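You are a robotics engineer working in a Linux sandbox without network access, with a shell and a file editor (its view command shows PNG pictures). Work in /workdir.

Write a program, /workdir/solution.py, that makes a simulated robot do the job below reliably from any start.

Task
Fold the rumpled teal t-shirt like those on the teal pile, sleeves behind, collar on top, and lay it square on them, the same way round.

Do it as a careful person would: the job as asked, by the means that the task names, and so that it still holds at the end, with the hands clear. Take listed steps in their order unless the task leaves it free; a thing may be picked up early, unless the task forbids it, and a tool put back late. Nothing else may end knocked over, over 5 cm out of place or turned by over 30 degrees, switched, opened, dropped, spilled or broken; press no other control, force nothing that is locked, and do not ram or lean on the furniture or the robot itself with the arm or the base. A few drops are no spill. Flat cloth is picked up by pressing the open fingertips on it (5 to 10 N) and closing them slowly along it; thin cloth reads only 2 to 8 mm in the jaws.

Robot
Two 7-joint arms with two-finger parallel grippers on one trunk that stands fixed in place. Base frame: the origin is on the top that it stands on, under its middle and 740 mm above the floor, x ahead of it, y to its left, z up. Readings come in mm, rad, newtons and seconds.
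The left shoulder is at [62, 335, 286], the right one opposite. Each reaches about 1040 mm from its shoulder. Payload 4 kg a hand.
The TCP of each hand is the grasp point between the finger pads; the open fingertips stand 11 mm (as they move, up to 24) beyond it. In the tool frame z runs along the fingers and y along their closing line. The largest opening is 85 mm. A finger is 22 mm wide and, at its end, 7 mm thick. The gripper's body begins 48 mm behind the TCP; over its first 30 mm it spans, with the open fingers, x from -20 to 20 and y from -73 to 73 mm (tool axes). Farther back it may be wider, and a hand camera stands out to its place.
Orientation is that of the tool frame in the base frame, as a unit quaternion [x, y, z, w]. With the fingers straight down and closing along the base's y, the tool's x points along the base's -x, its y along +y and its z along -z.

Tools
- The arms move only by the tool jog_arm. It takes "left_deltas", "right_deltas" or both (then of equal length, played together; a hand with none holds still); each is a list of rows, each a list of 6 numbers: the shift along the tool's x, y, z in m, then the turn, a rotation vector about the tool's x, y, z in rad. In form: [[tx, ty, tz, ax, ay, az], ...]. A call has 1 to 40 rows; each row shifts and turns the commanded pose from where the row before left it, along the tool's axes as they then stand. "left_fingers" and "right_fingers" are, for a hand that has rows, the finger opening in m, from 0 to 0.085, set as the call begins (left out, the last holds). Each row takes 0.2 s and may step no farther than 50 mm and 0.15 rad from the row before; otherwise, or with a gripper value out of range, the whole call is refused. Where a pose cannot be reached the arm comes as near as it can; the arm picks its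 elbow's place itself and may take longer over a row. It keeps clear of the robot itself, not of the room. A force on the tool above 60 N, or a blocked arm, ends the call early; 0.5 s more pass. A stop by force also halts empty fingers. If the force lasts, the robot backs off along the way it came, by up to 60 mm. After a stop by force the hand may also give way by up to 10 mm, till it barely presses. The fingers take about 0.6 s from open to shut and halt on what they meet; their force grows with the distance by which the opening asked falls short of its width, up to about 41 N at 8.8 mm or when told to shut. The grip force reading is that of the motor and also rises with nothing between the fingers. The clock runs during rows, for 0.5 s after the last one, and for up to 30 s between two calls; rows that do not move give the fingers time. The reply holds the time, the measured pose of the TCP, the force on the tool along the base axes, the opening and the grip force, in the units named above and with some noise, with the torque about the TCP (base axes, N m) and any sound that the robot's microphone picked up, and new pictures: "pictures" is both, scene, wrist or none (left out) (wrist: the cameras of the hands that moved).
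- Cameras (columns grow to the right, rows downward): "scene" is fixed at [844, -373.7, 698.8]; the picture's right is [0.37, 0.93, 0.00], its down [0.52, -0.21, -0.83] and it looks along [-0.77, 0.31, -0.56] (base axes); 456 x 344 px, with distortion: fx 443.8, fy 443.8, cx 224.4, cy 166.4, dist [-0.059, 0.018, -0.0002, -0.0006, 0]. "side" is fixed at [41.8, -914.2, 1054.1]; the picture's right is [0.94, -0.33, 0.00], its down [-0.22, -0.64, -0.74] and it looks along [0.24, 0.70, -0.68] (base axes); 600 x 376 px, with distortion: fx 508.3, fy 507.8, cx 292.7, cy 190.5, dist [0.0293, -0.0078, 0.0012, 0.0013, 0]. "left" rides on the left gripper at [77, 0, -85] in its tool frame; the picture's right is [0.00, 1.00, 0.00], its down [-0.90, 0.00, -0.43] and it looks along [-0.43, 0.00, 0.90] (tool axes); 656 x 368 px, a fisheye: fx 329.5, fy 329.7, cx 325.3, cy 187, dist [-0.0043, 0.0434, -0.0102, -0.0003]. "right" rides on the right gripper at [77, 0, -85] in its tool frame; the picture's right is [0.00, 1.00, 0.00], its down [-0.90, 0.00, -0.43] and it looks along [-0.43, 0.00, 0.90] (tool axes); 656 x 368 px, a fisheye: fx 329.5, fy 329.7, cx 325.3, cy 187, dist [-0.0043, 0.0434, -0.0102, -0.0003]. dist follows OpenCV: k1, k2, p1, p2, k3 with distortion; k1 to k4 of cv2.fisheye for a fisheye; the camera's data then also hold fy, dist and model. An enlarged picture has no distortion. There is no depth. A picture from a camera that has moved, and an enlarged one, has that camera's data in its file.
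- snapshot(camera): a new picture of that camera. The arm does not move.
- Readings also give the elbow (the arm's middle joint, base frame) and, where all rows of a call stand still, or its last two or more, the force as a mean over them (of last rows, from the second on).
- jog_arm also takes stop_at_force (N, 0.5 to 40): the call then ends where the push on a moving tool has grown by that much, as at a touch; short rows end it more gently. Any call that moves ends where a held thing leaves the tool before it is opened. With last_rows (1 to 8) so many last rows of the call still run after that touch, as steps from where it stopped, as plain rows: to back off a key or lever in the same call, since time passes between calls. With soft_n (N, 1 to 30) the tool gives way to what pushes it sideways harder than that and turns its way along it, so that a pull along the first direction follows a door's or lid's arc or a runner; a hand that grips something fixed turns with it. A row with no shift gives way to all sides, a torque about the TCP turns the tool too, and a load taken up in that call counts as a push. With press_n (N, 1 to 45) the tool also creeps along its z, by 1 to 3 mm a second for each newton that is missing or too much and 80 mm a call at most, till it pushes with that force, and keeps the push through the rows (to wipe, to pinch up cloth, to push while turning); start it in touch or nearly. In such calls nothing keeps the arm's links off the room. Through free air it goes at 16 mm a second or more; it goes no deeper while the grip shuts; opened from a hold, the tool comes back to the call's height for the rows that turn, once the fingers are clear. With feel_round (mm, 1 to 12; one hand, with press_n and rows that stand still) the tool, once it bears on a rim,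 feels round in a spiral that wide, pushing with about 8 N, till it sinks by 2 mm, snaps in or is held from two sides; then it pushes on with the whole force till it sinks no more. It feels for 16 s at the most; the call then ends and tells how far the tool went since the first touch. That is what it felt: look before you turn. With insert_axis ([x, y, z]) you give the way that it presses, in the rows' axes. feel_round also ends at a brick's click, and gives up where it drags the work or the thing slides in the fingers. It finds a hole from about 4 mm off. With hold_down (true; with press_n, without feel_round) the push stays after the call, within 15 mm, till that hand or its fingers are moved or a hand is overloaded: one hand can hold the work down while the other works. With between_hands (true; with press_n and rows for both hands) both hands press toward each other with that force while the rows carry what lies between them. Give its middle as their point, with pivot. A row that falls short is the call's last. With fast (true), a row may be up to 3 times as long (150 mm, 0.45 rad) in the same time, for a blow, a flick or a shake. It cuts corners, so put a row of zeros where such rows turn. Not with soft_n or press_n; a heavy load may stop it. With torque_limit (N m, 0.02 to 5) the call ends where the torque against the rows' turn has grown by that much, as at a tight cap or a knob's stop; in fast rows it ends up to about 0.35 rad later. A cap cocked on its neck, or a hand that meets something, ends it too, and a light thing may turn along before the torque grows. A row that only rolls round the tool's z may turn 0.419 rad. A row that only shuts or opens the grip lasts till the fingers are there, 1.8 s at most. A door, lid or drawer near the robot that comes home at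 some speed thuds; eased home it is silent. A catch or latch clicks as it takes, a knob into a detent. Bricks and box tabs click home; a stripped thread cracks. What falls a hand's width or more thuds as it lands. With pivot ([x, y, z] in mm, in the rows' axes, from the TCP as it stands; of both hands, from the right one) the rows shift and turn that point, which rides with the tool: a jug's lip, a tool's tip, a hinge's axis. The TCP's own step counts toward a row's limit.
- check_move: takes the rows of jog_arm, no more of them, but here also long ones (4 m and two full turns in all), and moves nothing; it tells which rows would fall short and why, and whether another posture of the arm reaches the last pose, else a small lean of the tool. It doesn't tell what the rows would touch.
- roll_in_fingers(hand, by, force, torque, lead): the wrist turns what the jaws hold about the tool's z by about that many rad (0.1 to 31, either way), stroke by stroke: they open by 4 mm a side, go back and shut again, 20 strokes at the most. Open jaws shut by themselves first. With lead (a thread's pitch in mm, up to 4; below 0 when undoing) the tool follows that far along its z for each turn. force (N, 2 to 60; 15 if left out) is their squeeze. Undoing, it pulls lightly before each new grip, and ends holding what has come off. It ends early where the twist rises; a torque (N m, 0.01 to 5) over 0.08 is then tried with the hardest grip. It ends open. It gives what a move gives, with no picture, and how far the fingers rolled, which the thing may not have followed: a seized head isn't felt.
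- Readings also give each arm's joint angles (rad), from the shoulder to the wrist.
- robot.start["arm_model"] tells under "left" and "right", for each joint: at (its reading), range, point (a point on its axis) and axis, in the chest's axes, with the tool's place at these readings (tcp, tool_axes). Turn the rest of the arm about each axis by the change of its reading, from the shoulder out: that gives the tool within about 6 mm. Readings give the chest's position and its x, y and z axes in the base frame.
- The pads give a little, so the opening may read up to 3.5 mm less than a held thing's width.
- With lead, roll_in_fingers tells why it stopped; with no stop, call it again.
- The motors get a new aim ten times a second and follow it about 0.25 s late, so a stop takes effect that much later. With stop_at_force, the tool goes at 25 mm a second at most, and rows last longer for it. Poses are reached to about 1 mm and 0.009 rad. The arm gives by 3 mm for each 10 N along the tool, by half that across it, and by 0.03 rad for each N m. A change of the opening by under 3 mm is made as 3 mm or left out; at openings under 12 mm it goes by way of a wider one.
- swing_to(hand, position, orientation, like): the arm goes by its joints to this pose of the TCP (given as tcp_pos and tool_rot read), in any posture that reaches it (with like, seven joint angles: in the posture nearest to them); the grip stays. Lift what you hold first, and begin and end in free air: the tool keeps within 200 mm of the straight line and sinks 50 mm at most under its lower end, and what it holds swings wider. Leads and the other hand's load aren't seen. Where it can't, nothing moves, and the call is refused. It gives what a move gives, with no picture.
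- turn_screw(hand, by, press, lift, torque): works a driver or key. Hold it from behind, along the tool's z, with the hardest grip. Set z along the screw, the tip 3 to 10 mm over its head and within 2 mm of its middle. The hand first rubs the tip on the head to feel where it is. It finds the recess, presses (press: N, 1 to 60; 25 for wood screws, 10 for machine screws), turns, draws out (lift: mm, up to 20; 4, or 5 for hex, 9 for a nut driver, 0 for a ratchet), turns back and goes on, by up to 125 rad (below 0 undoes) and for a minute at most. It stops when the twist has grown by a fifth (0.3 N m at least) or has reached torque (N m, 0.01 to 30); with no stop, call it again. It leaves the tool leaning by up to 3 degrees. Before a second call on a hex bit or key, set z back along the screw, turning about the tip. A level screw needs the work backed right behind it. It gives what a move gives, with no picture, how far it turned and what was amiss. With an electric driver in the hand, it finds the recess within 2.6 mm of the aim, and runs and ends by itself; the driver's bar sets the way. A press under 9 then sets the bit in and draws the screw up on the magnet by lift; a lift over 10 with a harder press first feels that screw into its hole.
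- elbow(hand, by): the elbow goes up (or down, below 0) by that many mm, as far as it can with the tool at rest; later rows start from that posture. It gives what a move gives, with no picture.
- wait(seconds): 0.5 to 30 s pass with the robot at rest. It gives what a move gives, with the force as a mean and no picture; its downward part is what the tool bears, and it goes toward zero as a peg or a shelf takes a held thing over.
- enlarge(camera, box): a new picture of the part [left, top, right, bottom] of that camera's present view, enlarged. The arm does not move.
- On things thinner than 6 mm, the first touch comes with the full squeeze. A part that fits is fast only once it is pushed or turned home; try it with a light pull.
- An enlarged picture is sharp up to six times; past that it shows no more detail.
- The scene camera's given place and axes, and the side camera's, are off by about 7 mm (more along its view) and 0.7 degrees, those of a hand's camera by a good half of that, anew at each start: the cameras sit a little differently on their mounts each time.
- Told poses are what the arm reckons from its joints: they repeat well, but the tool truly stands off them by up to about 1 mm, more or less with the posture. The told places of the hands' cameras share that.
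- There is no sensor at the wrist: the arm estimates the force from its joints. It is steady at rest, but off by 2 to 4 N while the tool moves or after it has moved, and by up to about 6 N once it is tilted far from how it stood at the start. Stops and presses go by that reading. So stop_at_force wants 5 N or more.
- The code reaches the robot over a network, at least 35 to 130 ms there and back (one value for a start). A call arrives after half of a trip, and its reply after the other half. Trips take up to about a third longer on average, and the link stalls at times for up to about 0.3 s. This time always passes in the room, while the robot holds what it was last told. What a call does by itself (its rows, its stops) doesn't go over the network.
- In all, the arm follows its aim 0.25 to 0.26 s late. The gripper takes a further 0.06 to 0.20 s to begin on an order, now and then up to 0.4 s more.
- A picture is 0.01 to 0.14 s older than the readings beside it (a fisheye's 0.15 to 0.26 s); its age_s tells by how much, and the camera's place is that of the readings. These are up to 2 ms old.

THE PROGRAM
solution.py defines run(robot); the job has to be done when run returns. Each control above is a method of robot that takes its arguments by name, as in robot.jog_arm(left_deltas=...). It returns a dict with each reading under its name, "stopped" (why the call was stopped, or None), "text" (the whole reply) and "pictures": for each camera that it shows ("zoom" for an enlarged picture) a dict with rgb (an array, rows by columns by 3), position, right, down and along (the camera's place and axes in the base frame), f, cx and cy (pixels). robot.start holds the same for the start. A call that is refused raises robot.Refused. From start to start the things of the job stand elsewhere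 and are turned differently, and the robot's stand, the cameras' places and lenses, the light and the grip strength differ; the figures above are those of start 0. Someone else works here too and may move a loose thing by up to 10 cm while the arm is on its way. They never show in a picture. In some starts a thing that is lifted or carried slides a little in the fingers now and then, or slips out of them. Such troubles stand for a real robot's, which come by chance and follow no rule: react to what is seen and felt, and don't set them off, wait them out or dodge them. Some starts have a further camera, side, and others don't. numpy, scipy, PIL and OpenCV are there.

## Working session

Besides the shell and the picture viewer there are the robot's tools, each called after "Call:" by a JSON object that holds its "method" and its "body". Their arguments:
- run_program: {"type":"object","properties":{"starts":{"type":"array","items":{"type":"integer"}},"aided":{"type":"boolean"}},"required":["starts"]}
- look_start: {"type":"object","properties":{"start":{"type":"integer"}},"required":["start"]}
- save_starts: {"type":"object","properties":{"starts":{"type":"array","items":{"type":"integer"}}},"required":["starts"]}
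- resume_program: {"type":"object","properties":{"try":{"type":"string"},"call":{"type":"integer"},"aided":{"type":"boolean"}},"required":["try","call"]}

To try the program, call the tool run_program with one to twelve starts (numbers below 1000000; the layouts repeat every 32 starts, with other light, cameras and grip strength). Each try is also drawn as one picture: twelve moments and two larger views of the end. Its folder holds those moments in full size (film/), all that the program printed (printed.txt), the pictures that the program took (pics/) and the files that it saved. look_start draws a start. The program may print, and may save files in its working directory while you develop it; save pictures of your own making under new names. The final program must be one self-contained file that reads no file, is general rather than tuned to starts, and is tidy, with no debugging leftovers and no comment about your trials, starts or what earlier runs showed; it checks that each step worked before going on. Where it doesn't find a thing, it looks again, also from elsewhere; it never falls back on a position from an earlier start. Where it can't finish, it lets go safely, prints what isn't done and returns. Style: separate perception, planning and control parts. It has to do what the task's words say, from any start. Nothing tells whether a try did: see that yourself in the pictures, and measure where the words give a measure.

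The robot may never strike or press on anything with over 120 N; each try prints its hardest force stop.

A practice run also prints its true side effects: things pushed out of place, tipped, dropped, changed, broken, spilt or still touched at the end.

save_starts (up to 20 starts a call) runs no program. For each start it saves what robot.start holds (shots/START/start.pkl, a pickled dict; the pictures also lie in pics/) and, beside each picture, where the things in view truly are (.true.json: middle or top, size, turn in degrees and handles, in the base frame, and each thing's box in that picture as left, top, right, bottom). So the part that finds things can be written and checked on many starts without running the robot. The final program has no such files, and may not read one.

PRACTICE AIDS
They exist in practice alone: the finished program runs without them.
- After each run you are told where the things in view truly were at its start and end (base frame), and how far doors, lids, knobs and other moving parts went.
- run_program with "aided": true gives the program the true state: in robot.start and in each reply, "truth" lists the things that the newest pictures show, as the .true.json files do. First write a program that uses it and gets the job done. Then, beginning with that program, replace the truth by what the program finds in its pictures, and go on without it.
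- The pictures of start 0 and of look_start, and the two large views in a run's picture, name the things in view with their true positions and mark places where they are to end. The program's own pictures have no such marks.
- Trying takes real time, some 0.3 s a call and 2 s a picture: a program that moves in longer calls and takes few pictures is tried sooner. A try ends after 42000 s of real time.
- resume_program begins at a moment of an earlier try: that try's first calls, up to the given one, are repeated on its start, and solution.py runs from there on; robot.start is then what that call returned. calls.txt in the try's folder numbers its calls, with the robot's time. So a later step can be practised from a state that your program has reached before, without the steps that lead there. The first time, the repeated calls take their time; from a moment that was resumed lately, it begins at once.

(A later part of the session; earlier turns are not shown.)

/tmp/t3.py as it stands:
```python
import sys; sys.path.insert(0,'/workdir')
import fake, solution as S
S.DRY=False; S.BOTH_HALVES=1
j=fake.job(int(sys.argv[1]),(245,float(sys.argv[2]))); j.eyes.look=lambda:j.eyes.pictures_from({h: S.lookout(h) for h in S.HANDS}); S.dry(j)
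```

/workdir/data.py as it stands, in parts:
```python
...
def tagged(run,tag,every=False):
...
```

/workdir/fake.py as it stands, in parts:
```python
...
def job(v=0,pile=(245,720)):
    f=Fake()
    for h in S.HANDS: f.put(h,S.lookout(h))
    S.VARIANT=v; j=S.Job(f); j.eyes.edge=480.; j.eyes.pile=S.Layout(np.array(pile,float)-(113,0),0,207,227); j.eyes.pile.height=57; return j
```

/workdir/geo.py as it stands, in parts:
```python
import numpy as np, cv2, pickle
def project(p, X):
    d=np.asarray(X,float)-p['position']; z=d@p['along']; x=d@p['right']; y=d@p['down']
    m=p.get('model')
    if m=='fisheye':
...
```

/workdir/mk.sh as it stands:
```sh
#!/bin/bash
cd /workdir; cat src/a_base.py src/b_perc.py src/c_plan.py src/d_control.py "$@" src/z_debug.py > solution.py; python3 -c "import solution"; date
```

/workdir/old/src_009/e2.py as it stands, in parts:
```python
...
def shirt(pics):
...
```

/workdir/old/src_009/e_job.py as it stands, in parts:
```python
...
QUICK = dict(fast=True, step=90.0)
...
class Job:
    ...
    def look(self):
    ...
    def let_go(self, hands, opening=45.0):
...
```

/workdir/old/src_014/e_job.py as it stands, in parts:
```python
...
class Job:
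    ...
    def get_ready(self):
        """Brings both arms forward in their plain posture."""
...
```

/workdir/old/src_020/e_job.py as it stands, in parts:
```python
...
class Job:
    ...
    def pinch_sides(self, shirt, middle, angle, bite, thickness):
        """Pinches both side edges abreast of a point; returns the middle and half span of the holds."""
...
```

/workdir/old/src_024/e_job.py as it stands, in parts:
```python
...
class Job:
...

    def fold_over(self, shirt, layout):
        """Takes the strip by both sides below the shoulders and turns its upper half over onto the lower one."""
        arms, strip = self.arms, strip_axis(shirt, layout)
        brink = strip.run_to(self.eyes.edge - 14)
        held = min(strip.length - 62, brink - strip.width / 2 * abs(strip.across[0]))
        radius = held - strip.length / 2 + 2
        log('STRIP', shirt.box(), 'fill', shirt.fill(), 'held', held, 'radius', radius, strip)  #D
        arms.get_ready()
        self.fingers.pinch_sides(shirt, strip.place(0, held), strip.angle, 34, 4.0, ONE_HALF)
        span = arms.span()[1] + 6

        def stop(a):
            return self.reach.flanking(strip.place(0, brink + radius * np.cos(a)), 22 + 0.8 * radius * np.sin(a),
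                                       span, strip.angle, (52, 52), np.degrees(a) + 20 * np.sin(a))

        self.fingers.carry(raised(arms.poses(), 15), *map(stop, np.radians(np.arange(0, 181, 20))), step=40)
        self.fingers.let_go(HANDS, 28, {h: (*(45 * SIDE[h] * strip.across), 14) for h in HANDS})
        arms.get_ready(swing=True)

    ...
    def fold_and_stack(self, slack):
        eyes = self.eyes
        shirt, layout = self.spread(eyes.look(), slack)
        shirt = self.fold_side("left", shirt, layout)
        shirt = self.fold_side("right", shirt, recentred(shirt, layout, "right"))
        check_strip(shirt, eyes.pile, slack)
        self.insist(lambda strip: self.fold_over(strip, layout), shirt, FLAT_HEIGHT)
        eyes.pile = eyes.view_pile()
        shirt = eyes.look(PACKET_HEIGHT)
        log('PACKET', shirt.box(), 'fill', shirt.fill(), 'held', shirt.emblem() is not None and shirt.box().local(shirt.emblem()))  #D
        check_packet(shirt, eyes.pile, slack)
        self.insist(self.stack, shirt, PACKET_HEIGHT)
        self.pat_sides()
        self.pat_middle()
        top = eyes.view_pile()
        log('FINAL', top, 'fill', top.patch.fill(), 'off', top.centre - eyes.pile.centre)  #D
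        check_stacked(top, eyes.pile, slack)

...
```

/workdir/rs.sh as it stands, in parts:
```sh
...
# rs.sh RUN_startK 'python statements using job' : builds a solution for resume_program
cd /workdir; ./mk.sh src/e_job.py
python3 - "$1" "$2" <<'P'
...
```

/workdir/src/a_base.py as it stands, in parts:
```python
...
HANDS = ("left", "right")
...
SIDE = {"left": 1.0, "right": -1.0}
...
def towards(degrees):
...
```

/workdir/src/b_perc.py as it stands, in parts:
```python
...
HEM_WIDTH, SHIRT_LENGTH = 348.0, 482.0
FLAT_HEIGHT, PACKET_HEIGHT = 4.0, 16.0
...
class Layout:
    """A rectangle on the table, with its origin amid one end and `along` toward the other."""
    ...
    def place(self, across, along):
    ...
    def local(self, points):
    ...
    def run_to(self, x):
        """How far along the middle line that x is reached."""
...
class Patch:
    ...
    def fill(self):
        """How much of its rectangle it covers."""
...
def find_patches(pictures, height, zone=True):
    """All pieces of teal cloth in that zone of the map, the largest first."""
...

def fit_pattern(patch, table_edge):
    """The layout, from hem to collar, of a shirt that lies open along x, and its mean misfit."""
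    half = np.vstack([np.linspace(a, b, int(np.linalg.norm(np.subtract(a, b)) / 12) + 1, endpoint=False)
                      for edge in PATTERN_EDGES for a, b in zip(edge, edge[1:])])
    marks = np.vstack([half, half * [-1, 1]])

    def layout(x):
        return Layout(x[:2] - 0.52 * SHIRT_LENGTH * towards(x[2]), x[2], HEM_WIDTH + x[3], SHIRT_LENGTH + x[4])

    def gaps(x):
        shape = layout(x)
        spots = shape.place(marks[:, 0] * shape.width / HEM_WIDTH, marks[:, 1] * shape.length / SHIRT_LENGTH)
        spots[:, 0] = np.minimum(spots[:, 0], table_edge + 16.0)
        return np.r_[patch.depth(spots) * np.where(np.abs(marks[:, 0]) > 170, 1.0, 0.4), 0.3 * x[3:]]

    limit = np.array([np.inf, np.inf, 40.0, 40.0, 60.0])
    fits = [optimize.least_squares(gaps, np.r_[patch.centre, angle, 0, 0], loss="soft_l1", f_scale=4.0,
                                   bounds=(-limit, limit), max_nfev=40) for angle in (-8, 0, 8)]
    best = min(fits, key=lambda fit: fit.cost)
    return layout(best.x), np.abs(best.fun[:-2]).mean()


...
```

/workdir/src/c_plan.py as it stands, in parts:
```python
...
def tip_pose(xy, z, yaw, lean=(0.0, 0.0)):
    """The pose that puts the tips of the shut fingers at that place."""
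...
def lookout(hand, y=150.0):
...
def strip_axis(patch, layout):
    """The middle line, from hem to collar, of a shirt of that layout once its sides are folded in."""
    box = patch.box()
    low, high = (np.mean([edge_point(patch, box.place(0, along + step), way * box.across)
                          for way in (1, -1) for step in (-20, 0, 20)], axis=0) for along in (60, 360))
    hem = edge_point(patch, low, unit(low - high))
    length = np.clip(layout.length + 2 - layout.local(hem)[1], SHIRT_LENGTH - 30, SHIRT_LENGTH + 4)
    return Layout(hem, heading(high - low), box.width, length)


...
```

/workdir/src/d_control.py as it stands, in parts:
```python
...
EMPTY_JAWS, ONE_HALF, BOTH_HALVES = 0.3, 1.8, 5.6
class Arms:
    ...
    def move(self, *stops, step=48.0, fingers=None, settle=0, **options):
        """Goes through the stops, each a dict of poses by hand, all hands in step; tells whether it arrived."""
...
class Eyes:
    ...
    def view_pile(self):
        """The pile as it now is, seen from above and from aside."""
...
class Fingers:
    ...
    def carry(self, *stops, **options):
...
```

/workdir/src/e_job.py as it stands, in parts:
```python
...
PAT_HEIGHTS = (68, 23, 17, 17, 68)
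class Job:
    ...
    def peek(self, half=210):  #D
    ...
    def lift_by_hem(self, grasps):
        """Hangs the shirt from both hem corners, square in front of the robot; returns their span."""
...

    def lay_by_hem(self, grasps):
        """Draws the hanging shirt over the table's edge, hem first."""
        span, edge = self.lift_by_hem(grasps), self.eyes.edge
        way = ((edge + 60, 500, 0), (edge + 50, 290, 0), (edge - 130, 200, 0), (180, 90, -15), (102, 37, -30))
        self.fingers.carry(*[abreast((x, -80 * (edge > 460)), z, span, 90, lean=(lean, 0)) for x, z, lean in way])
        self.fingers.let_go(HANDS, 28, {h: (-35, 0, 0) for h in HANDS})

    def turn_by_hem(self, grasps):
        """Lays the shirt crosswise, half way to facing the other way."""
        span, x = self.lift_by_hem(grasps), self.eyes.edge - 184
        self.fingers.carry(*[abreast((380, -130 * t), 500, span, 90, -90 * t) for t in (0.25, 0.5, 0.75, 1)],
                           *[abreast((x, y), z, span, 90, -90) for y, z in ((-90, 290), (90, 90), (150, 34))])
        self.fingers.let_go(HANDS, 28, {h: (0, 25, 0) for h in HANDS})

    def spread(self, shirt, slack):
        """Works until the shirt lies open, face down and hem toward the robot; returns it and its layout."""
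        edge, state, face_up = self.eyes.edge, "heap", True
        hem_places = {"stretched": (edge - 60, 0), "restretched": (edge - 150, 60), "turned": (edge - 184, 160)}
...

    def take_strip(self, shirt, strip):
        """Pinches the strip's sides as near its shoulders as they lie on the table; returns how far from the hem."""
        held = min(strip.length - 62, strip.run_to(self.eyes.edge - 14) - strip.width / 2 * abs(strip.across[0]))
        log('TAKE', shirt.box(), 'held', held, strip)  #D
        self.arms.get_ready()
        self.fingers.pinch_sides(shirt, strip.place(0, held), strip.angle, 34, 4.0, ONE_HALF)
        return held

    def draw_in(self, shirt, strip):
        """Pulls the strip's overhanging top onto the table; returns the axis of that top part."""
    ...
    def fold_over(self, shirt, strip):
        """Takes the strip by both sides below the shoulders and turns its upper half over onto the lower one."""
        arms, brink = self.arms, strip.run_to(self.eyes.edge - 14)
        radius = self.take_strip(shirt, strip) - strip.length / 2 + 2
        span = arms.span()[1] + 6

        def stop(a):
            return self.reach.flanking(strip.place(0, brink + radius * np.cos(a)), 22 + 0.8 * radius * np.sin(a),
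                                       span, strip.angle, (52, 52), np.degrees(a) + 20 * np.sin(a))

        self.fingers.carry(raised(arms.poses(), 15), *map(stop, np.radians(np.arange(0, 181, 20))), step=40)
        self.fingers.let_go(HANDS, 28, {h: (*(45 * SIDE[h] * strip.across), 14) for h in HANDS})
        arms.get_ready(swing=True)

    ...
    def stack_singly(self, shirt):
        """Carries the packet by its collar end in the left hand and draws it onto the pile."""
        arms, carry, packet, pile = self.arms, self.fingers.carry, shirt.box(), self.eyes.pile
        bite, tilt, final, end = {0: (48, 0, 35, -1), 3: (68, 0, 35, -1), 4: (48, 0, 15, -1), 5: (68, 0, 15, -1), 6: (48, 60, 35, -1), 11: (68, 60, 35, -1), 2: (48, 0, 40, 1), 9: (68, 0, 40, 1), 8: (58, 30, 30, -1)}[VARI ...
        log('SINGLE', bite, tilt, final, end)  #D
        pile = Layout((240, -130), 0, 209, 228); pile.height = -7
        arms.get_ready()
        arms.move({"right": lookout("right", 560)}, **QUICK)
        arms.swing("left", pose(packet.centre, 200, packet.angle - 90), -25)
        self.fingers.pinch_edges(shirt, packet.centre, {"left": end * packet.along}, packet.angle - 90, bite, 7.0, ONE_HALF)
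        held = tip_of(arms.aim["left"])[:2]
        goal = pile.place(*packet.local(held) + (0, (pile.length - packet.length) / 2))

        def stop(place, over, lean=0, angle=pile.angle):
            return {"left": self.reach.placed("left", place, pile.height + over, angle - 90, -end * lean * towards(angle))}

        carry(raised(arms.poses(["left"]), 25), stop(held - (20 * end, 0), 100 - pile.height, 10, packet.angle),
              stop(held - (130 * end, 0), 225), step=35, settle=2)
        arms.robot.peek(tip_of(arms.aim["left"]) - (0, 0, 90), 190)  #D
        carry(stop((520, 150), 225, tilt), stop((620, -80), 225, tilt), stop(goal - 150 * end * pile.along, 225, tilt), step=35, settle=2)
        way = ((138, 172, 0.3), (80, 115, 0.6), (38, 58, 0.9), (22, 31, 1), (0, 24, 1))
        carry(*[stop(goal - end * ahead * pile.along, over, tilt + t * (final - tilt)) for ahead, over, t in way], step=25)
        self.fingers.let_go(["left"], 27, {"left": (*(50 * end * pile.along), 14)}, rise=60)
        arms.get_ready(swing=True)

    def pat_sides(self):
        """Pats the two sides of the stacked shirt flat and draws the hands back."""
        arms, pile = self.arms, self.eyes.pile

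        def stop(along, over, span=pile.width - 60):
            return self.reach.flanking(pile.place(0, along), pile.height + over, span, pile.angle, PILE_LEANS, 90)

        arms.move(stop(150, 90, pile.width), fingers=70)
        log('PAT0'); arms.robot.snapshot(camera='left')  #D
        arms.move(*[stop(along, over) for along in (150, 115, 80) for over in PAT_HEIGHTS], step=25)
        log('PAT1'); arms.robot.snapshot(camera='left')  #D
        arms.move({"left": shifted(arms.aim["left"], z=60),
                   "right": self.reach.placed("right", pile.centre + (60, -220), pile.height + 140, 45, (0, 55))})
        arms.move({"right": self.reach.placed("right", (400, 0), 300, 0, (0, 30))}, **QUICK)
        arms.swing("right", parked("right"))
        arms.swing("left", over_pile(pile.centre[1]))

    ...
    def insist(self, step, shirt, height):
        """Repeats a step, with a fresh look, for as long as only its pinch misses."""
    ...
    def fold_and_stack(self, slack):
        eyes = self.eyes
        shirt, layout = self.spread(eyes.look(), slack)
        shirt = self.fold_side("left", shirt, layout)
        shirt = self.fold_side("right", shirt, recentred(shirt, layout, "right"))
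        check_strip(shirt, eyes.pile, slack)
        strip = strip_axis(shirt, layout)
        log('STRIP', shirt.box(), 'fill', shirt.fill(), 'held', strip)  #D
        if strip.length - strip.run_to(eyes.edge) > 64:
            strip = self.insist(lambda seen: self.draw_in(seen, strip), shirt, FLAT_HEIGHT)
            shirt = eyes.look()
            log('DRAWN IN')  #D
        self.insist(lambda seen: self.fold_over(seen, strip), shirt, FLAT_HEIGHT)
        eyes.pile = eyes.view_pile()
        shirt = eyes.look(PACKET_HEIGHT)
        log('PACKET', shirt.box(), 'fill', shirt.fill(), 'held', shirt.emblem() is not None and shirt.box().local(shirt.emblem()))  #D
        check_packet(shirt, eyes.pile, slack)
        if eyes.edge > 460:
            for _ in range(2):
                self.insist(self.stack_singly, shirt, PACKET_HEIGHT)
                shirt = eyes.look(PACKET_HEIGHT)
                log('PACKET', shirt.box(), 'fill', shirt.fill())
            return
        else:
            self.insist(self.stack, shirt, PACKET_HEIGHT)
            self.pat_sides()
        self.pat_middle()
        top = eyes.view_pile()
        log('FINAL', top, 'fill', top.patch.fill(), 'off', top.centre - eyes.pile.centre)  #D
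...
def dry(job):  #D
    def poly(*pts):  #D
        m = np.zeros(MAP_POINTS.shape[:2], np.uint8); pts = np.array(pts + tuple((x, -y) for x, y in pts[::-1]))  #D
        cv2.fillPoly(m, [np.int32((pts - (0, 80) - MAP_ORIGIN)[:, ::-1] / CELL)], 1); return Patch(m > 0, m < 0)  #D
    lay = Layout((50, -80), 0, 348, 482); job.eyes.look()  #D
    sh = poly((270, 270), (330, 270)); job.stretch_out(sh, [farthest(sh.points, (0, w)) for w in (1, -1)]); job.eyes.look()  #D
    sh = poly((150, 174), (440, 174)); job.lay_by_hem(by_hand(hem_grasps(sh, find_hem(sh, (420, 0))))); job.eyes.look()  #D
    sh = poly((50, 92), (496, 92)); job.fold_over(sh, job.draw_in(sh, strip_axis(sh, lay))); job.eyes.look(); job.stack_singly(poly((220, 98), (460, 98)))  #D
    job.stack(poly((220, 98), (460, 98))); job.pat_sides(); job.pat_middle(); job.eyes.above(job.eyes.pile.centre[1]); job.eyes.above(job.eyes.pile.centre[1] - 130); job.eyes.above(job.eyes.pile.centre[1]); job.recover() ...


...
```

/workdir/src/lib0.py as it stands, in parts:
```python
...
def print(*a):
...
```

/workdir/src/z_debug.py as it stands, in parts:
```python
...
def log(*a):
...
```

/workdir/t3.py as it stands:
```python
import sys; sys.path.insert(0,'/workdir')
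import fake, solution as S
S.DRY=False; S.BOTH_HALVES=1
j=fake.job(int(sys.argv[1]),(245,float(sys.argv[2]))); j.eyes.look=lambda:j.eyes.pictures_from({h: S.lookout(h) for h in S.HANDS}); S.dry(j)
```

View /workdir/v/a.jpg

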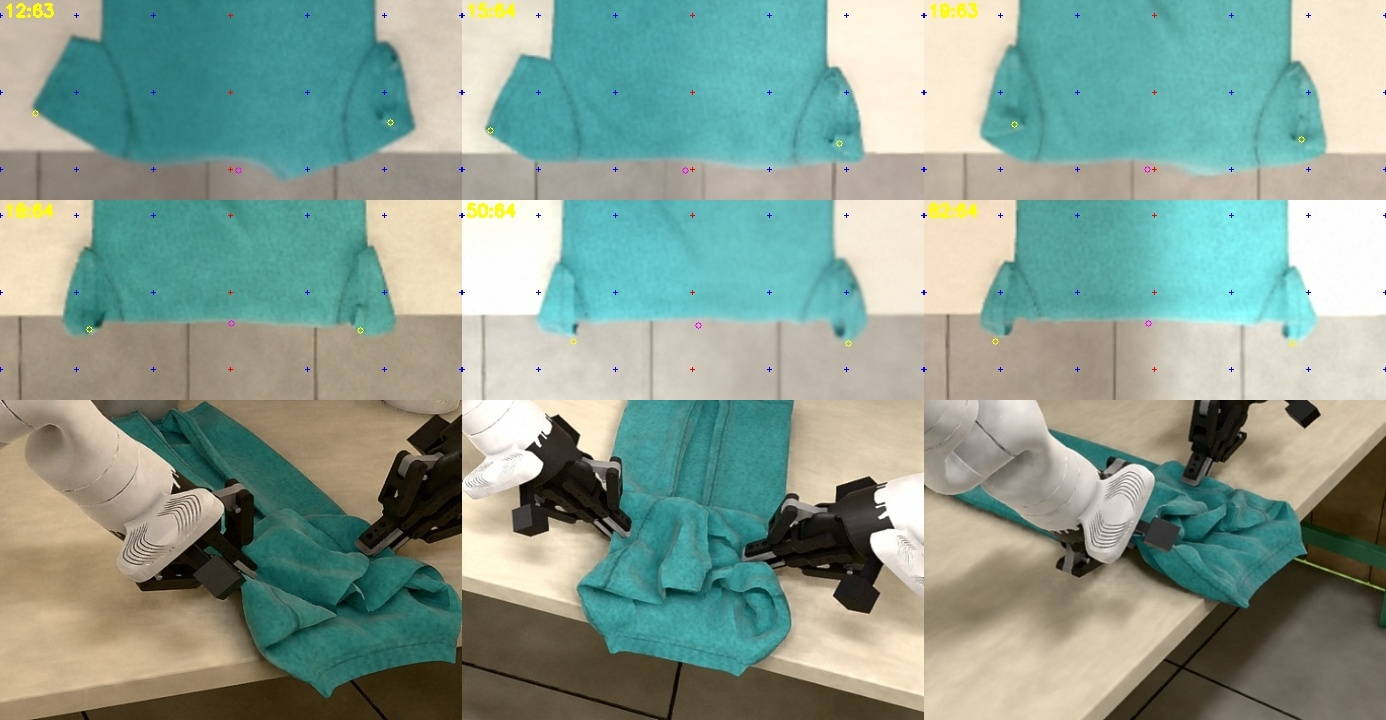

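```bash
cd /workdir && cp -r src old/src_026 && python3 - <<'E'
p='src/e_job.py'; s=open(p).read()
old=s[s.index('    def take_strip('):s.index('        span = arms.span()[1] + 6\n\n        def stop(a)')]
new='''    def fold_over(self, shirt, layout):
        """Takes the strip by both sides below the shoulders and turns its upper half over onto the lower one."""
        arms, strip = self.arms, strip_axis(shirt, layout)
        brink = strip.run_to(self.eyes.edge - 14)
        held = min(strip.length - 62, brink - strip.width / 2 * abs(strip.across[0]))
        radius = held - strip.length + max(strip.length / 2, self.eyes.pile.length) + 2
        log('STRIP', shirt.box(), 'fill', shirt.fill(), 'held', held, 'radius', radius, strip)  #D
        arms.get_ready()
        self.fingers.pinch_sides(shirt, strip.place(0, held), strip.angle, 34, 4.0, ONE_HALF)
'''
s=s.replace(old,new)
old=s[s.index("        strip = strip_axis(shirt, layout)\n        log("):s.index("        eyes.pile = eyes.view_pile()\n        shirt = eyes.look(PACKET")]
s=s.replace(old,"        self.insist(lambda strip: self.fold_over(strip, layout), shirt, FLAT_HEIGHT)\n")
old=s[s.index('    def lay_by_hem('):s.index('    def turn_by_hem(')]
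new='''    def lay_by_hem(self, grasps):
        """Draws the hanging shirt over the table's edge, hem first; on a shallow table the hem is turned up."""
        span, edge = self.lift_by_hem(grasps), self.eyes.edge
        way, slide = [(edge + 60, 476, 0), (edge + 50, 266, 0), (edge - 130, 176, 0)], (-35, 0, 0)
        if laid_length(edge) == SHIRT_LENGTH:
            way += [(174, 67, -15), (90, 16, -30)]
        else:
            taut, last = edge + (-35, -20)[np.random.default_rng().integers(2)], (80, 100)[np.random.default_rng().integers(2)]
            log('TURNUP', taut, last)  #D
            rise, slide = np.sqrt(taut ** 2 - (edge - 75) ** 2), (40, 0, 25)
            way += [(75, rise, -30), (58, 70, -35), (62, 40, -40), (last, 18, -48)]
        self.fingers.carry(*[{h: tip_pose((x, SIDE[h] * span / 2 - 45 * (edge > 460)), z, -SIDE[h] * 90, (lean, 0)) for h in HANDS}
                             for x, z, lean in way])
        self.peek()  #D
        self.fingers.let_go(HANDS, 28, dict.fromkeys(HANDS, slide))

'''
s=s.replace(old,new)
s=s.replace("{0: (48, 0, 35, -1), 3: (68, 0, 35, -1), 4: (48, 0, 15, -1), 5: (68, 0, 15, -1),","{0: (48, 0, 35, -1), 3: (36, 0, 35, -1), 4: (48, 80, 35, -1), 5: (68, 80, 35, -1),")
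s=s.replace("            for _ in range(2):\n                self.insist(self.stack_singly, shirt, PACKET_HEIGHT)\n","            for step in (self.stack_singly, self.pat_test):\n                self.insist(step, shirt, PACKET_HEIGHT)\n")
s=s.replace('''    def pat_sides(self):''','''    def pat_test(self, shirt):
        box = shirt.box(); self.arms.get_ready(); self.arms.move({"right": lookout("right", 560)}, **QUICK)
        def stop(across, along, over): return {"left": tip_pose(box.place(across, along), over - 13, box.angle)}
        self.arms.move(stop(0, 180, 90), fingers=50, **QUICK)
        self.arms.move(*[stop(c, a, over) for c, a in ((0, 150), (0, 110), (0, 70), (0, 40), (45, 40), (-45, 40)) for over in PAT_HEIGHTS], step=25)

    def pat_sides(self):''')
s=s.replace("job.fold_over(sh, job.draw_in(sh, strip_axis(sh, lay)))","job.fold_over(sh, lay)")
# tilt while lifting
s=s.replace("100 - pile.height, 10, packet.angle),\n              stop(held - (130 * end, 0), 225)","100 - pile.height, 10 + tilt / 3, packet.angle),\n              stop(held - (130 * end, 0), 225, tilt)")
open(p,'w').write(s)
p='src/b_perc.py'; s=open(p).read()
s=s.replace('''def fit_pattern(patch''','''def laid_length(table_edge):
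    """The length that the open shirt is laid to: with its hem turned up if the table is much too shallow."""
    return table_edge if table_edge < SHIRT_LENGTH - 25 else SHIRT_LENGTH


def fit_pattern(patch''')
s=s.replace('''    marks = np.vstack([half, half * [-1, 1]])
''','''    marks, length = np.vstack([half, half * [-1, 1]]), laid_length(table_edge)
''')
s=s.replace("Layout(x[:2] - 0.52 * SHIRT_LENGTH * towards(x[2]), x[2], HEM_WIDTH + x[3], SHIRT_LENGTH + x[4])","Layout(x[:2] - 0.52 * length * towards(x[2]), x[2], HEM_WIDTH + x[3], length + x[4])")
s=s.replace("marks[:, 1] * shape.length / SHIRT_LENGTH)","np.maximum(marks[:, 1] + shape.length - SHIRT_LENGTH, 0))")
open(p,'w').write(s)
p='src/c_plan.py'; s=open(p).read()
s=s.replace("np.clip(layout.length + 2 - layout.local(hem)[1], SHIRT_LENGTH - 30, SHIRT_LENGTH + 4)","min(layout.length + 2 - np.clip(layout.local(hem)[1], -15, 15), SHIRT_LENGTH + 4)")
open(p,'w').write(s)
E
./mk.sh src/e_job.py; python3 - <<'E'
from data import *
for n,ps,t,T in tagged('024','STATE laid'):
    if n.startswith('024/18'): continue
    p=S.find_patches(ps,4,S.MAP_Y<380)[0]; print(n,S.fit_pattern(p,480),t['neck'])
E
sed 's/; S.dry(j)/; j.eyes.edge=430.; S.dry(j)/' t3.py > t4.py; python3 t4.py 4 567 | sed -n '16,20p' | cut -c1-200;  python3 t3.py 4 567 | sed -n '39,46p' | cut -c1-200
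```

```text
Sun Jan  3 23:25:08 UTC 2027
024/12:63 (<o [46. 10.] c [287.  10.] ang -0.1 w 350 len 482>, np.float64(1.3244440429258189)) [502.0, 10.0, -31.0]
024/13:63 (<o [63.  5.] c [304.  11.] ang 1.6 w 350 len 482>, np.float64(1.066643098790494)) [499.0, 15.0, -45.0]
024/15:64 (<o [76.  3.] c [311.  -4.] ang -1.7 w 352 len 471>, np.float64(1.2452344929597474)) [501.0, -9.0, -60.0]
024/16:63 (<o [61.  4.] c [302.  11.] ang 1.7 w 353 len 482>, np.float64(1.34515281498392)) [499.0, 22.0, -42.0]
024/17:77 (<o [52.  3.] c [293.   5.] ang 0.6 w 347 len 482>, np.float64(0.9938469560709595)) [503.0, 11.0, -30.0]
024/19:63 (<o [67.  9.] c [308.  -1.] ang -2.3 w 348 len 482>, np.float64(1.4049695788353735)) [500.0, -9.0, -46.0]
024/34:64 (<o [48. -4.] c [289.  -5.] ang -0.2 w 352 len 482>, np.float64(1.1675240572438106)) [500.0, -2.0, -28.0]
024/37:63 (<o [66. -3.] c [303.  -0.] ang 0.6 w 351 len 475>, np.float64(1.1439901151235636)) [501.0, 6.0, -48.0]
024/39:63 (<o [65.  8.] c [303.   1.] ang -1.7 w 348 len 475>, np.float64(1.1946383491981123)) [502.0, -5.0, -51.0]
024/40:77 (<o [63.  2.] c [303. -15.] ang -4.0 w 352 len 480>, np.float64(0.9342467616617747)) [499.0, -30.0, -45.0]
16 rows 14 l [400. 171. 520.] q[ 50   6  31  62  -4 105  69] r [ 400. -171.  520.] q[145 -22  83  63  28 110  41] gap 117 pole 200 
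17 rows 23 l [ 98. 171.  34.] q[ 44  51  18 132 -42  55 106] r [  98. -171.   34.] q[170 -69 127 133  31  44  20] gap 121 pole 104 
18 rows 1 l [ 98. 171.  34.] q[ 44  51  18 132 -42  55 106] r [  98. -171.   34.] q[170 -69 127 133  31  44  20] gap 131 pole 141 
19 rows 4 l [138. 171. 159.] q[ 47  32  26 125 -27  77  91] r [ 138. -171.  159.] q[159 -55 108 126  14  67  24] gap 131 pole 175 
20 rows 9 l [245. 150. 550.] q[ 69 -13   3  76  18 106 -59] r [ 245. -150.  550.] q[ 91 -14  16  76  24 108 -66] gap 130 pole 140 
39 rows 4 l [252. -80.  27.] q[ 80  42   2 112  45  29 -29] gap 167 pole 61 
40 rows 12 l [367. -80. 222.] q[109  50  29 115  79  60 -68] gap 136 pole -73 
41 rows 24 l [ 401. -130.  222.] q[105  53  30 104  78  58 -61] gap 107 pole -79 
42 rows 12 l [ 261. -130.   36.] q[ 91  48   7 104  53  39 -42] gap 106 pole -64 
43 rows 1 l [ 261. -130.   36.] q[ 91  48   7 104  53  39 -42] gap 106 pole -2 
44 rows 4 l [ 211. -130.  110.] q[ 95  39   2 103  46  50 -37] gap 72 pole -26 
45 rows 1 l [440. 200. 320.] q[ 21  13   3  89  -1  78 -18] r [ 440. -200.  320.] q[ 21  13   3  89  -1  78 -18] gap 276 pole 261 
46 rows 4 l [286.   5. 114.] q[ 46  24  -7 118  -3  32 -49] r [ 286. -165.  114.] q[ 25  14  -4 136 -12  27 -18] gap 61 pole 202 
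```

```bash
cd /workdir && python3 - <<'E'
p='src/e_job.py'; s=open(p).read()
s=s.replace("stop(held - (130 * end, 0), 225, tilt)","stop(held + (130 + 1.2 * tilt, 0), 225, tilt)")
s=s.replace("stop(goal - 150 * end * pile.along, 225, tilt)","stop(goal - 150 * end * pile.along, 225, min(tilt, 50))").replace("tilt + t * (final - tilt)","min(tilt, 50) * (1 - t) + t * final")
s=s.replace("stop((520, 150), 225, tilt), ","stop((580, 50), 225, tilt), ")
open(p,'w').write(s)
E
./mk.sh src/e_job.py; python3 t3.py 4 567 | sed -n '39,44p' | cut -c1-200
```

```text
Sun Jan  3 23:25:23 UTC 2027
39 rows 4 l [252. -80.  27.] q[ 80  42   2 112  45  29 -29] gap 167 pole 61 
40 rows 13 l [463. -80. 222.] q[ 99  52  34 113  90  52 -71] gap 136 pole -49 
41 rows 17 l [ 406. -130.  233.] q[ 90  34  21  97  52  48 -20] gap 160 pole -37 
42 rows 13 l [ 261. -130.   36.] q[ 97  48  15 104  45  35 -36] gap 106 pole -30 
43 rows 1 l [ 261. -130.   36.] q[ 97  48  15 104  45  35 -36] gap 106 pole -30 
44 rows 4 l [ 211. -130.  110.] q[100  39  11 103  40  47 -32] gap 72 pole -50 
```

Call:
{"method": "run_program", "body": {"starts": [0,3,4,5,6,11,18,50,82,114,146,178], "aided": true}}

```text
start 0: the program ran to its end; ended at 274 s after 146 calls; force stops 0; side effects: none; picture: runs/027_start0/film.png
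truly, at the start (base frame, mm): teal t-shirt middle [222.0, -108.0, 33.0], its own corners (two of the hem, then the upper outer ends) [[233.0, -58.0, 35.0], [249.0, -77.0, 1.0], [227.0, -148.0, 1.0], [163.0, -3.0, 11.0]], the middle of its top edge [160.0, -121.0, 2.0], 17% lying open
truly, at the end (base frame, mm): teal t-shirt middle [375.0, -135.0, 18.0], its own corners (two of the hem, then the upper outer ends) [[252.0, -121.0, 14.0], [245.0, -116.0, 11.0], [430.0, -102.0, 9.0], [391.0, -177.0, 26.0]], the middle of its top edge [278.0, -114.0, 16.0], 23% lying open

start 3: the program ran to its end; ended at 289 s after 146 calls; force stops 0; side effects: none; picture: runs/027_start3/film.png
truly, at the start (base frame, mm): teal t-shirt middle [266.0, -59.0, 33.0], its own corners (two of the hem, then the upper outer ends) [[281.0, -9.0, 35.0], [296.0, -29.0, 1.0], [269.0, -99.0, 1.0], [214.0, 49.0, 11.0]], the middle of its top edge [204.0, -68.0, 2.0], 17% lying open
truly, at the end (base frame, mm): teal t-shirt middle [374.0, -120.0, 17.0], its own corners (two of the hem, then the upper outer ends) [[294.0, -158.0, 5.0], [263.0, -107.0, 7.0], [413.0, -103.0, 20.0], [408.0, -125.0, 17.0]], the middle of its top edge [254.0, -124.0, 3.0], 23% lying open

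start 4: the program ran to its end; ended at 292 s after 145 calls; force stops 0; side effects: none; picture: runs/027_start4/film.png
truly, at the start (base frame, mm): teal t-shirt middle [229.0, -99.0, 33.0], its own corners (two of the hem, then the upper outer ends) [[269.0, -66.0, 35.0], [270.0, -91.0, 1.0], [209.0, -134.0, 1.0], [247.0, 20.0, 11.0]], the middle of its top edge [172.0, -71.0, 2.0], 18% lying open
truly, at the end (base frame, mm): teal t-shirt middle [371.0, -131.0, 15.0], its own corners (two of the hem, then the upper outer ends) [[256.0, -152.0, 9.0], [260.0, -103.0, 14.0], [409.0, -117.0, 22.0], [407.0, -134.0, 16.0]], the middle of its top edge [255.0, -105.0, 16.0], 24% lying open

start 5: the program ran to its end; ended at 306 s after 147 calls; force stops 0; side effects: none; picture: runs/027_start5/film.png
truly, at the start (base frame, mm): teal t-shirt middle [323.0, -72.0, 33.0], its own corners (two of the hem, then the upper outer ends) [[339.0, -23.0, 35.0], [353.0, -43.0, 1.0], [325.0, -112.0, 1.0], [274.0, 38.0, 11.0]], the middle of its top edge [260.0, -79.0, 2.0], 18% lying open
truly, at the end (base frame, mm): teal t-shirt middle [377.0, -138.0, 14.0], its own corners (two of the hem, then the upper outer ends) [[262.0, -152.0, 2.0], [271.0, -106.0, 9.0], [388.0, -75.0, 12.0], [410.0, -142.0, 14.0]], the middle of its top edge [258.0, -140.0, 4.0], 26% lying open

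start 6: the program ran to its end; ended at 287 s after 145 calls; force stops 0; side effects: none; picture: runs/027_start6/film.png
truly, at the start (base frame, mm): teal t-shirt middle [307.0, -50.0, 33.0], its own corners (two of the hem, then the upper outer ends) [[332.0, -5.0, 35.0], [342.0, -28.0, 1.0], [300.0, -90.0, 1.0], [281.0, 67.0, 11.0]], the middle of its top edge [244.0, -44.0, 2.0], 17% lying open
truly, at the end (base frame, mm): teal t-shirt middle [358.0, -132.0, 16.0], its own corners (two of the hem, then the upper outer ends) [[264.0, -157.0, 7.0], [256.0, -117.0, 10.0], [360.0, -97.0, 13.0], [364.0, -157.0, 17.0]], the middle of its top edge [262.0, -120.0, 25.0], 24% lying open

start 11: the program ran to its end; ended at 287 s after 147 calls; force stops 0; side effects: none; picture: runs/027_start11/film.png
truly, at the start (base frame, mm): teal t-shirt middle [249.0, -121.0, 33.0], its own corners (two of the hem, then the upper outer ends) [[269.0, -73.0, 35.0], [282.0, -95.0, 1.0], [247.0, -161.0, 1.0], [211.0, -7.0, 11.0]], the middle of its top edge [186.0, -122.0, 2.0], 17% lying open
truly, at the end (base frame, mm): teal t-shirt middle [374.0, -131.0, 15.0], its own corners (two of the hem, then the upper outer ends) [[268.0, -135.0, 7.0], [269.0, -115.0, 17.0], [400.0, -86.0, 11.0], [379.0, -163.0, 10.0]], the middle of its top edge [259.0, -122.0, 14.0], 26% lying open

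start 18: the program ran to its end; ended at 204 s after 98 calls; force stops 0; side effects: none; picture: runs/027_start18/film.png
truly, at the start (base frame, mm): teal t-shirt middle [257.0, -147.0, 33.0], its own corners (two of the hem, then the upper outer ends) [[265.0, -96.0, 35.0], [282.0, -114.0, 1.0], [265.0, -186.0, 1.0], [191.0, -46.0, 11.0]], the middle of its top edge [196.0, -164.0, 2.0], 18% lying open
truly, at the end (base frame, mm): teal t-shirt middle [293.0, -5.0, 17.0], its own corners (two of the hem, then the upper outer ends) [[247.0, 7.0, 3.0], [250.0, 38.0, 4.0], [317.0, 219.0, 1.0], [312.0, -273.0, 18.0]], the middle of its top edge [303.0, -1.0, 40.0], 33% lying open
Not done: the teal t-shirt does not lie neatly folded on its pile (the cloth slipped out of the fingers).

start 50: the program ran to its end; ended at 440 s after 220 calls; force stops 0; side effects: none; picture: runs/027_start50/film.png
truly, at the start (base frame, mm): teal t-shirt middle [257.0, -147.0, 33.0], its own corners (two of the hem, then the upper outer ends) [[265.0, -96.0, 35.0], [282.0, -114.0, 1.0], [265.0, -186.0, 1.0], [191.0, -46.0, 11.0]], the middle of its top edge [196.0, -164.0, 2.0], 18% lying open
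truly, at the end (base frame, mm): teal t-shirt middle [282.0, -43.0, 5.0], its own corners (two of the hem, then the upper outer ends) [[407.0, 179.0, 12.0], [79.0, 164.0, 7.0], [147.0, -112.0, 1.0], [453.0, -129.0, -110.0]], the middle of its top edge [349.0, -108.0, 2.0], 64% lying open
Not done: the teal t-shirt does not lie neatly folded on its pile (the shirt could not be spread).

start 82: the program ran to its end; ended at 375 s after 199 calls; force stops 0; side effects: none; picture: runs/027_start82/film.png
truly, at the start (base frame, mm): teal t-shirt middle [257.0, -147.0, 33.0], its own corners (two of the hem, then the upper outer ends) [[265.0, -96.0, 35.0], [282.0, -114.0, 1.0], [265.0, -186.0, 1.0], [191.0, -46.0, 11.0]], the middle of its top edge [196.0, -164.0, 2.0], 18% lying open
truly, at the end (base frame, mm): teal t-shirt middle [307.0, -3.0, 19.0], its own corners (two of the hem, then the upper outer ends) [[310.0, -17.0, 20.0], [272.0, 21.0, 17.0], [321.0, 32.0, 8.0], [328.0, -69.0, 13.0]], the middle of its top edge [203.0, 7.0, 7.0], 21% lying open
Not done: the teal t-shirt does not lie neatly folded on its pile (the cloth could not be pinched).

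start 114: the program ran to its end; ended at 438 s after 219 calls; force stops 0; side effects: none; picture: runs/027_start114/film.png
truly, at the start (base frame, mm): teal t-shirt middle [257.0, -147.0, 33.0], its own corners (two of the hem, then the upper outer ends) [[265.0, -96.0, 35.0], [282.0, -114.0, 1.0], [265.0, -186.0, 1.0], [191.0, -46.0, 11.0]], the middle of its top edge [196.0, -164.0, 2.0], 18% lying open
truly, at the end (base frame, mm): teal t-shirt middle [280.0, -43.0, 2.0], its own corners (two of the hem, then the upper outer ends) [[405.0, 181.0, 16.0], [62.0, 146.0, 7.0], [146.0, -102.0, 1.0], [455.0, -89.0, -117.0]], the middle of its top edge [357.0, -98.0, 2.0], 64% lying open
Not done: the teal t-shirt does not lie neatly folded on its pile (the shirt could not be spread).

start 146: the program ran to its end; ended at 204 s after 111 calls; force stops 0; side effects: club tee is still touched; picture: runs/027_start146/film.png
truly, at the start (base frame, mm): teal t-shirt middle [257.0, -147.0, 33.0], its own corners (two of the hem, then the upper outer ends) [[265.0, -96.0, 35.0], [282.0, -114.0, 1.0], [265.0, -186.0, 1.0], [191.0, -46.0, 11.0]], the middle of its top edge [196.0, -164.0, 2.0], 18% lying open
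truly, at the end (base frame, mm): teal t-shirt middle [177.0, 4.0, 12.0], its own corners (two of the hem, then the upper outer ends) [[73.0, -53.0, 36.0], [89.0, 87.0, 25.0], [284.0, -3.0, 9.0], [305.0, -38.0, 7.0]], the middle of its top edge [373.0, 0.0, 2.0], 39% lying open
Not done: the teal t-shirt does not lie neatly folded on its pile (its sides are not folded in straight).

start 178: the program ran to its end; ended at 203 s after 112 calls; force stops 0; side effects: club tee is still touched; picture: runs/027_start178/film.png
truly, at the start (base frame, mm): teal t-shirt middle [257.0, -147.0, 33.0], its own corners (two of the hem, then the upper outer ends) [[265.0, -96.0, 35.0], [282.0, -114.0, 1.0], [265.0, -186.0, 1.0], [191.0, -46.0, 11.0]], the middle of its top edge [196.0, -164.0, 2.0], 18% lying open
truly, at the end (base frame, mm): teal t-shirt middle [186.0, 3.0, 12.0], its own corners (two of the hem, then the upper outer ends) [[53.0, -30.0, 34.0], [73.0, 51.0, 39.0], [291.0, -48.0, 6.0], [298.0, 11.0, 10.0]], the middle of its top edge [381.0, -13.0, 2.0], 37% lying open
Not done: the teal t-shirt does not lie neatly folded on its pile (its sides are not folded in straight).
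```

```bash
cd /workdir; ./st.sh 027 | cut -c1-400; grep -m1 TURNUP runs/027_*/log.txt; R=027_start18,027_start50,027_start82,027_start114,027_start146,027_start178; ./lk2.py $R 6 2.4 'STATE laid' 0 500 -280 280 4; python3 - <<'E'
import cv2,glob,numpy as np
a=cv2.imread('v/a.jpg'); w=a.shape[1]//6
cv2.imwrite('v/b.jpg',np.vstack([a,np.hstack([cv2.resize(cv2.imread(sorted(glob.glob(f'runs/027_start{s}/peek*.jpg'))[0]),(w,200)) for s in (18,50,82,114,146,178)])]))
E
./lk2.py 027_start0,027_start3,027_start4,027_start5,027_start6,027_start11 6 1.4 'PACKET' 190 510 -260 70 14 all
```

```text
0: he dr s529 st h339,-0 LAID(a161 m1.1 x60 -2.7° 350x482 p0) Fl Fr STRIP(-3.4° 186x461 .91) PACKET(-3.5° 199x236 .90) PACKET(-14.8° 213x224 .76) PACKET(-13.2° 211x228 .78) 
3: he dr s534 st h336,0 LAID(a173 m1.2 x45 -1.5° 355x482 p0) Fl Fr STRIP(-1.4° 188x477 .94) PACKET(-1.6° 193x239 .93) PACKET(7.9° 196x221 .79) PACKET(1.9° 205x225 .80) 
4: he dr s534 st h335,-2 LAID(a166 m0.8 x52 -2.4° 352x482 p0) Fl Fr STRIP(-1.6° 188x469 .93) PACKET(0.0° 204x241 .87) PACKET(-9.1° 199x219 .86) PACKET(-11.2° 205x222 .86) 
5: he dr s535 st h333,0 LAID(a166 m1.4 x59 -0.8° 349x479 p0) Fl Fr STRIP(-0.6° 192x464 .93) PACKET(-1.2° 214x239 .89) PACKET(-2.3° 215x233 .79) PACKET(-2.2° 220x237 .81) 
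6: he dr s535 st h335,-1 LAID(a166 m1.3 x54 0.0° 351x482 p0) Fl Fr STRIP(1.1° 192x478 .93) PACKET(3.2° 206x233 .93) PACKET(-4.7° 200x224 .84) PACKET(-6.8° 209x227 .83) 
11: he dr s525 st h334,-0 LAID(a160 m1.0 x63 -4.5° 346x478 p0) Fl Fr STRIP(-4.0° 194x456 .93) PACKET(-3.9° 214x231 .87) PACKET(-5.0° 215x232 .80) PACKET(-2.3° 220x223 .85) 
18: he dr s535 st h334,-1 LAID(a144 m1.4 x46 1.3° 356x383 p0) Fl Fr X[the cloth slipped out of the fingers] 
50: he dr s547 st h337,-0 MISS 1 st h345,-0 MISS 2 st h343,0 MISS 0 X[the cloth could not be pinched] he dr s570 st s469 re h317,-21 LAID(a135 m1.3 x35 0.9° 344x381 p7640) s504 st h338,2 tu h339,-85 LAID(a122 m7.9 x53 9.0° 339x370 p7588) s495 st h324,4 X[the shirt could not be spread] 
82: he dr s521 st h339,-0 MISS 1 st h339,-1 LAID(a122 m5.2 x30 -0.9° 341x370 p0) s515 st h338,0 LAID(a148 m0.9 x37 -1.7° 356x412 p0) Fl Fr STRIP(-3.9° 190x421 .92) PACKET(-8.2° 201x212 .89) MISS 1 MISS 2 MISS 0 X[the cloth could not be pinched] REFUSED swing 
114: he dr s529 st h337,0 MISS 1 st h340,-0 MISS 2 st h343,-0 MISS 0 X[the cloth could not be pinched] he dr s570 st s454 re h334,-7 LAID(a148 m1.7 x46 1.3° 351x402 p7336) s540 st h341,-0 tu h337,-88 LAID(a138 m5.0 x61 3.9° 334x393 p7292) s475 st h328,0 X[the shirt could not be spread] 
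146: he dr s497 st h337,0 MISS 1 st h337,0 LAID(a115 m4.1 x30 -0.6° 324x370 p0) Fl Fr X[its sides are not folded in straight] 
178: he dr s526 st h333,-1 MISS 1 st h336,-1 LAID(a125 m3.1 x38 0.0° 351x370 p0) Fl Fr X[its sides are not folded in straight] 
runs/027_start114/log.txt:[2030] TURNUP 394.0 100
runs/027_start146/log.txt:[ 933] TURNUP 395.0 80
runs/027_start178/log.txt:[ 906] TURNUP 395.0 100
runs/027_start18/log.txt:[ 761] TURNUP 410.0 100
runs/027_start50/log.txt:[1967] TURNUP 410.0 100
runs/027_start82/log.txt:[ 955] TURNUP 410.0 100
```

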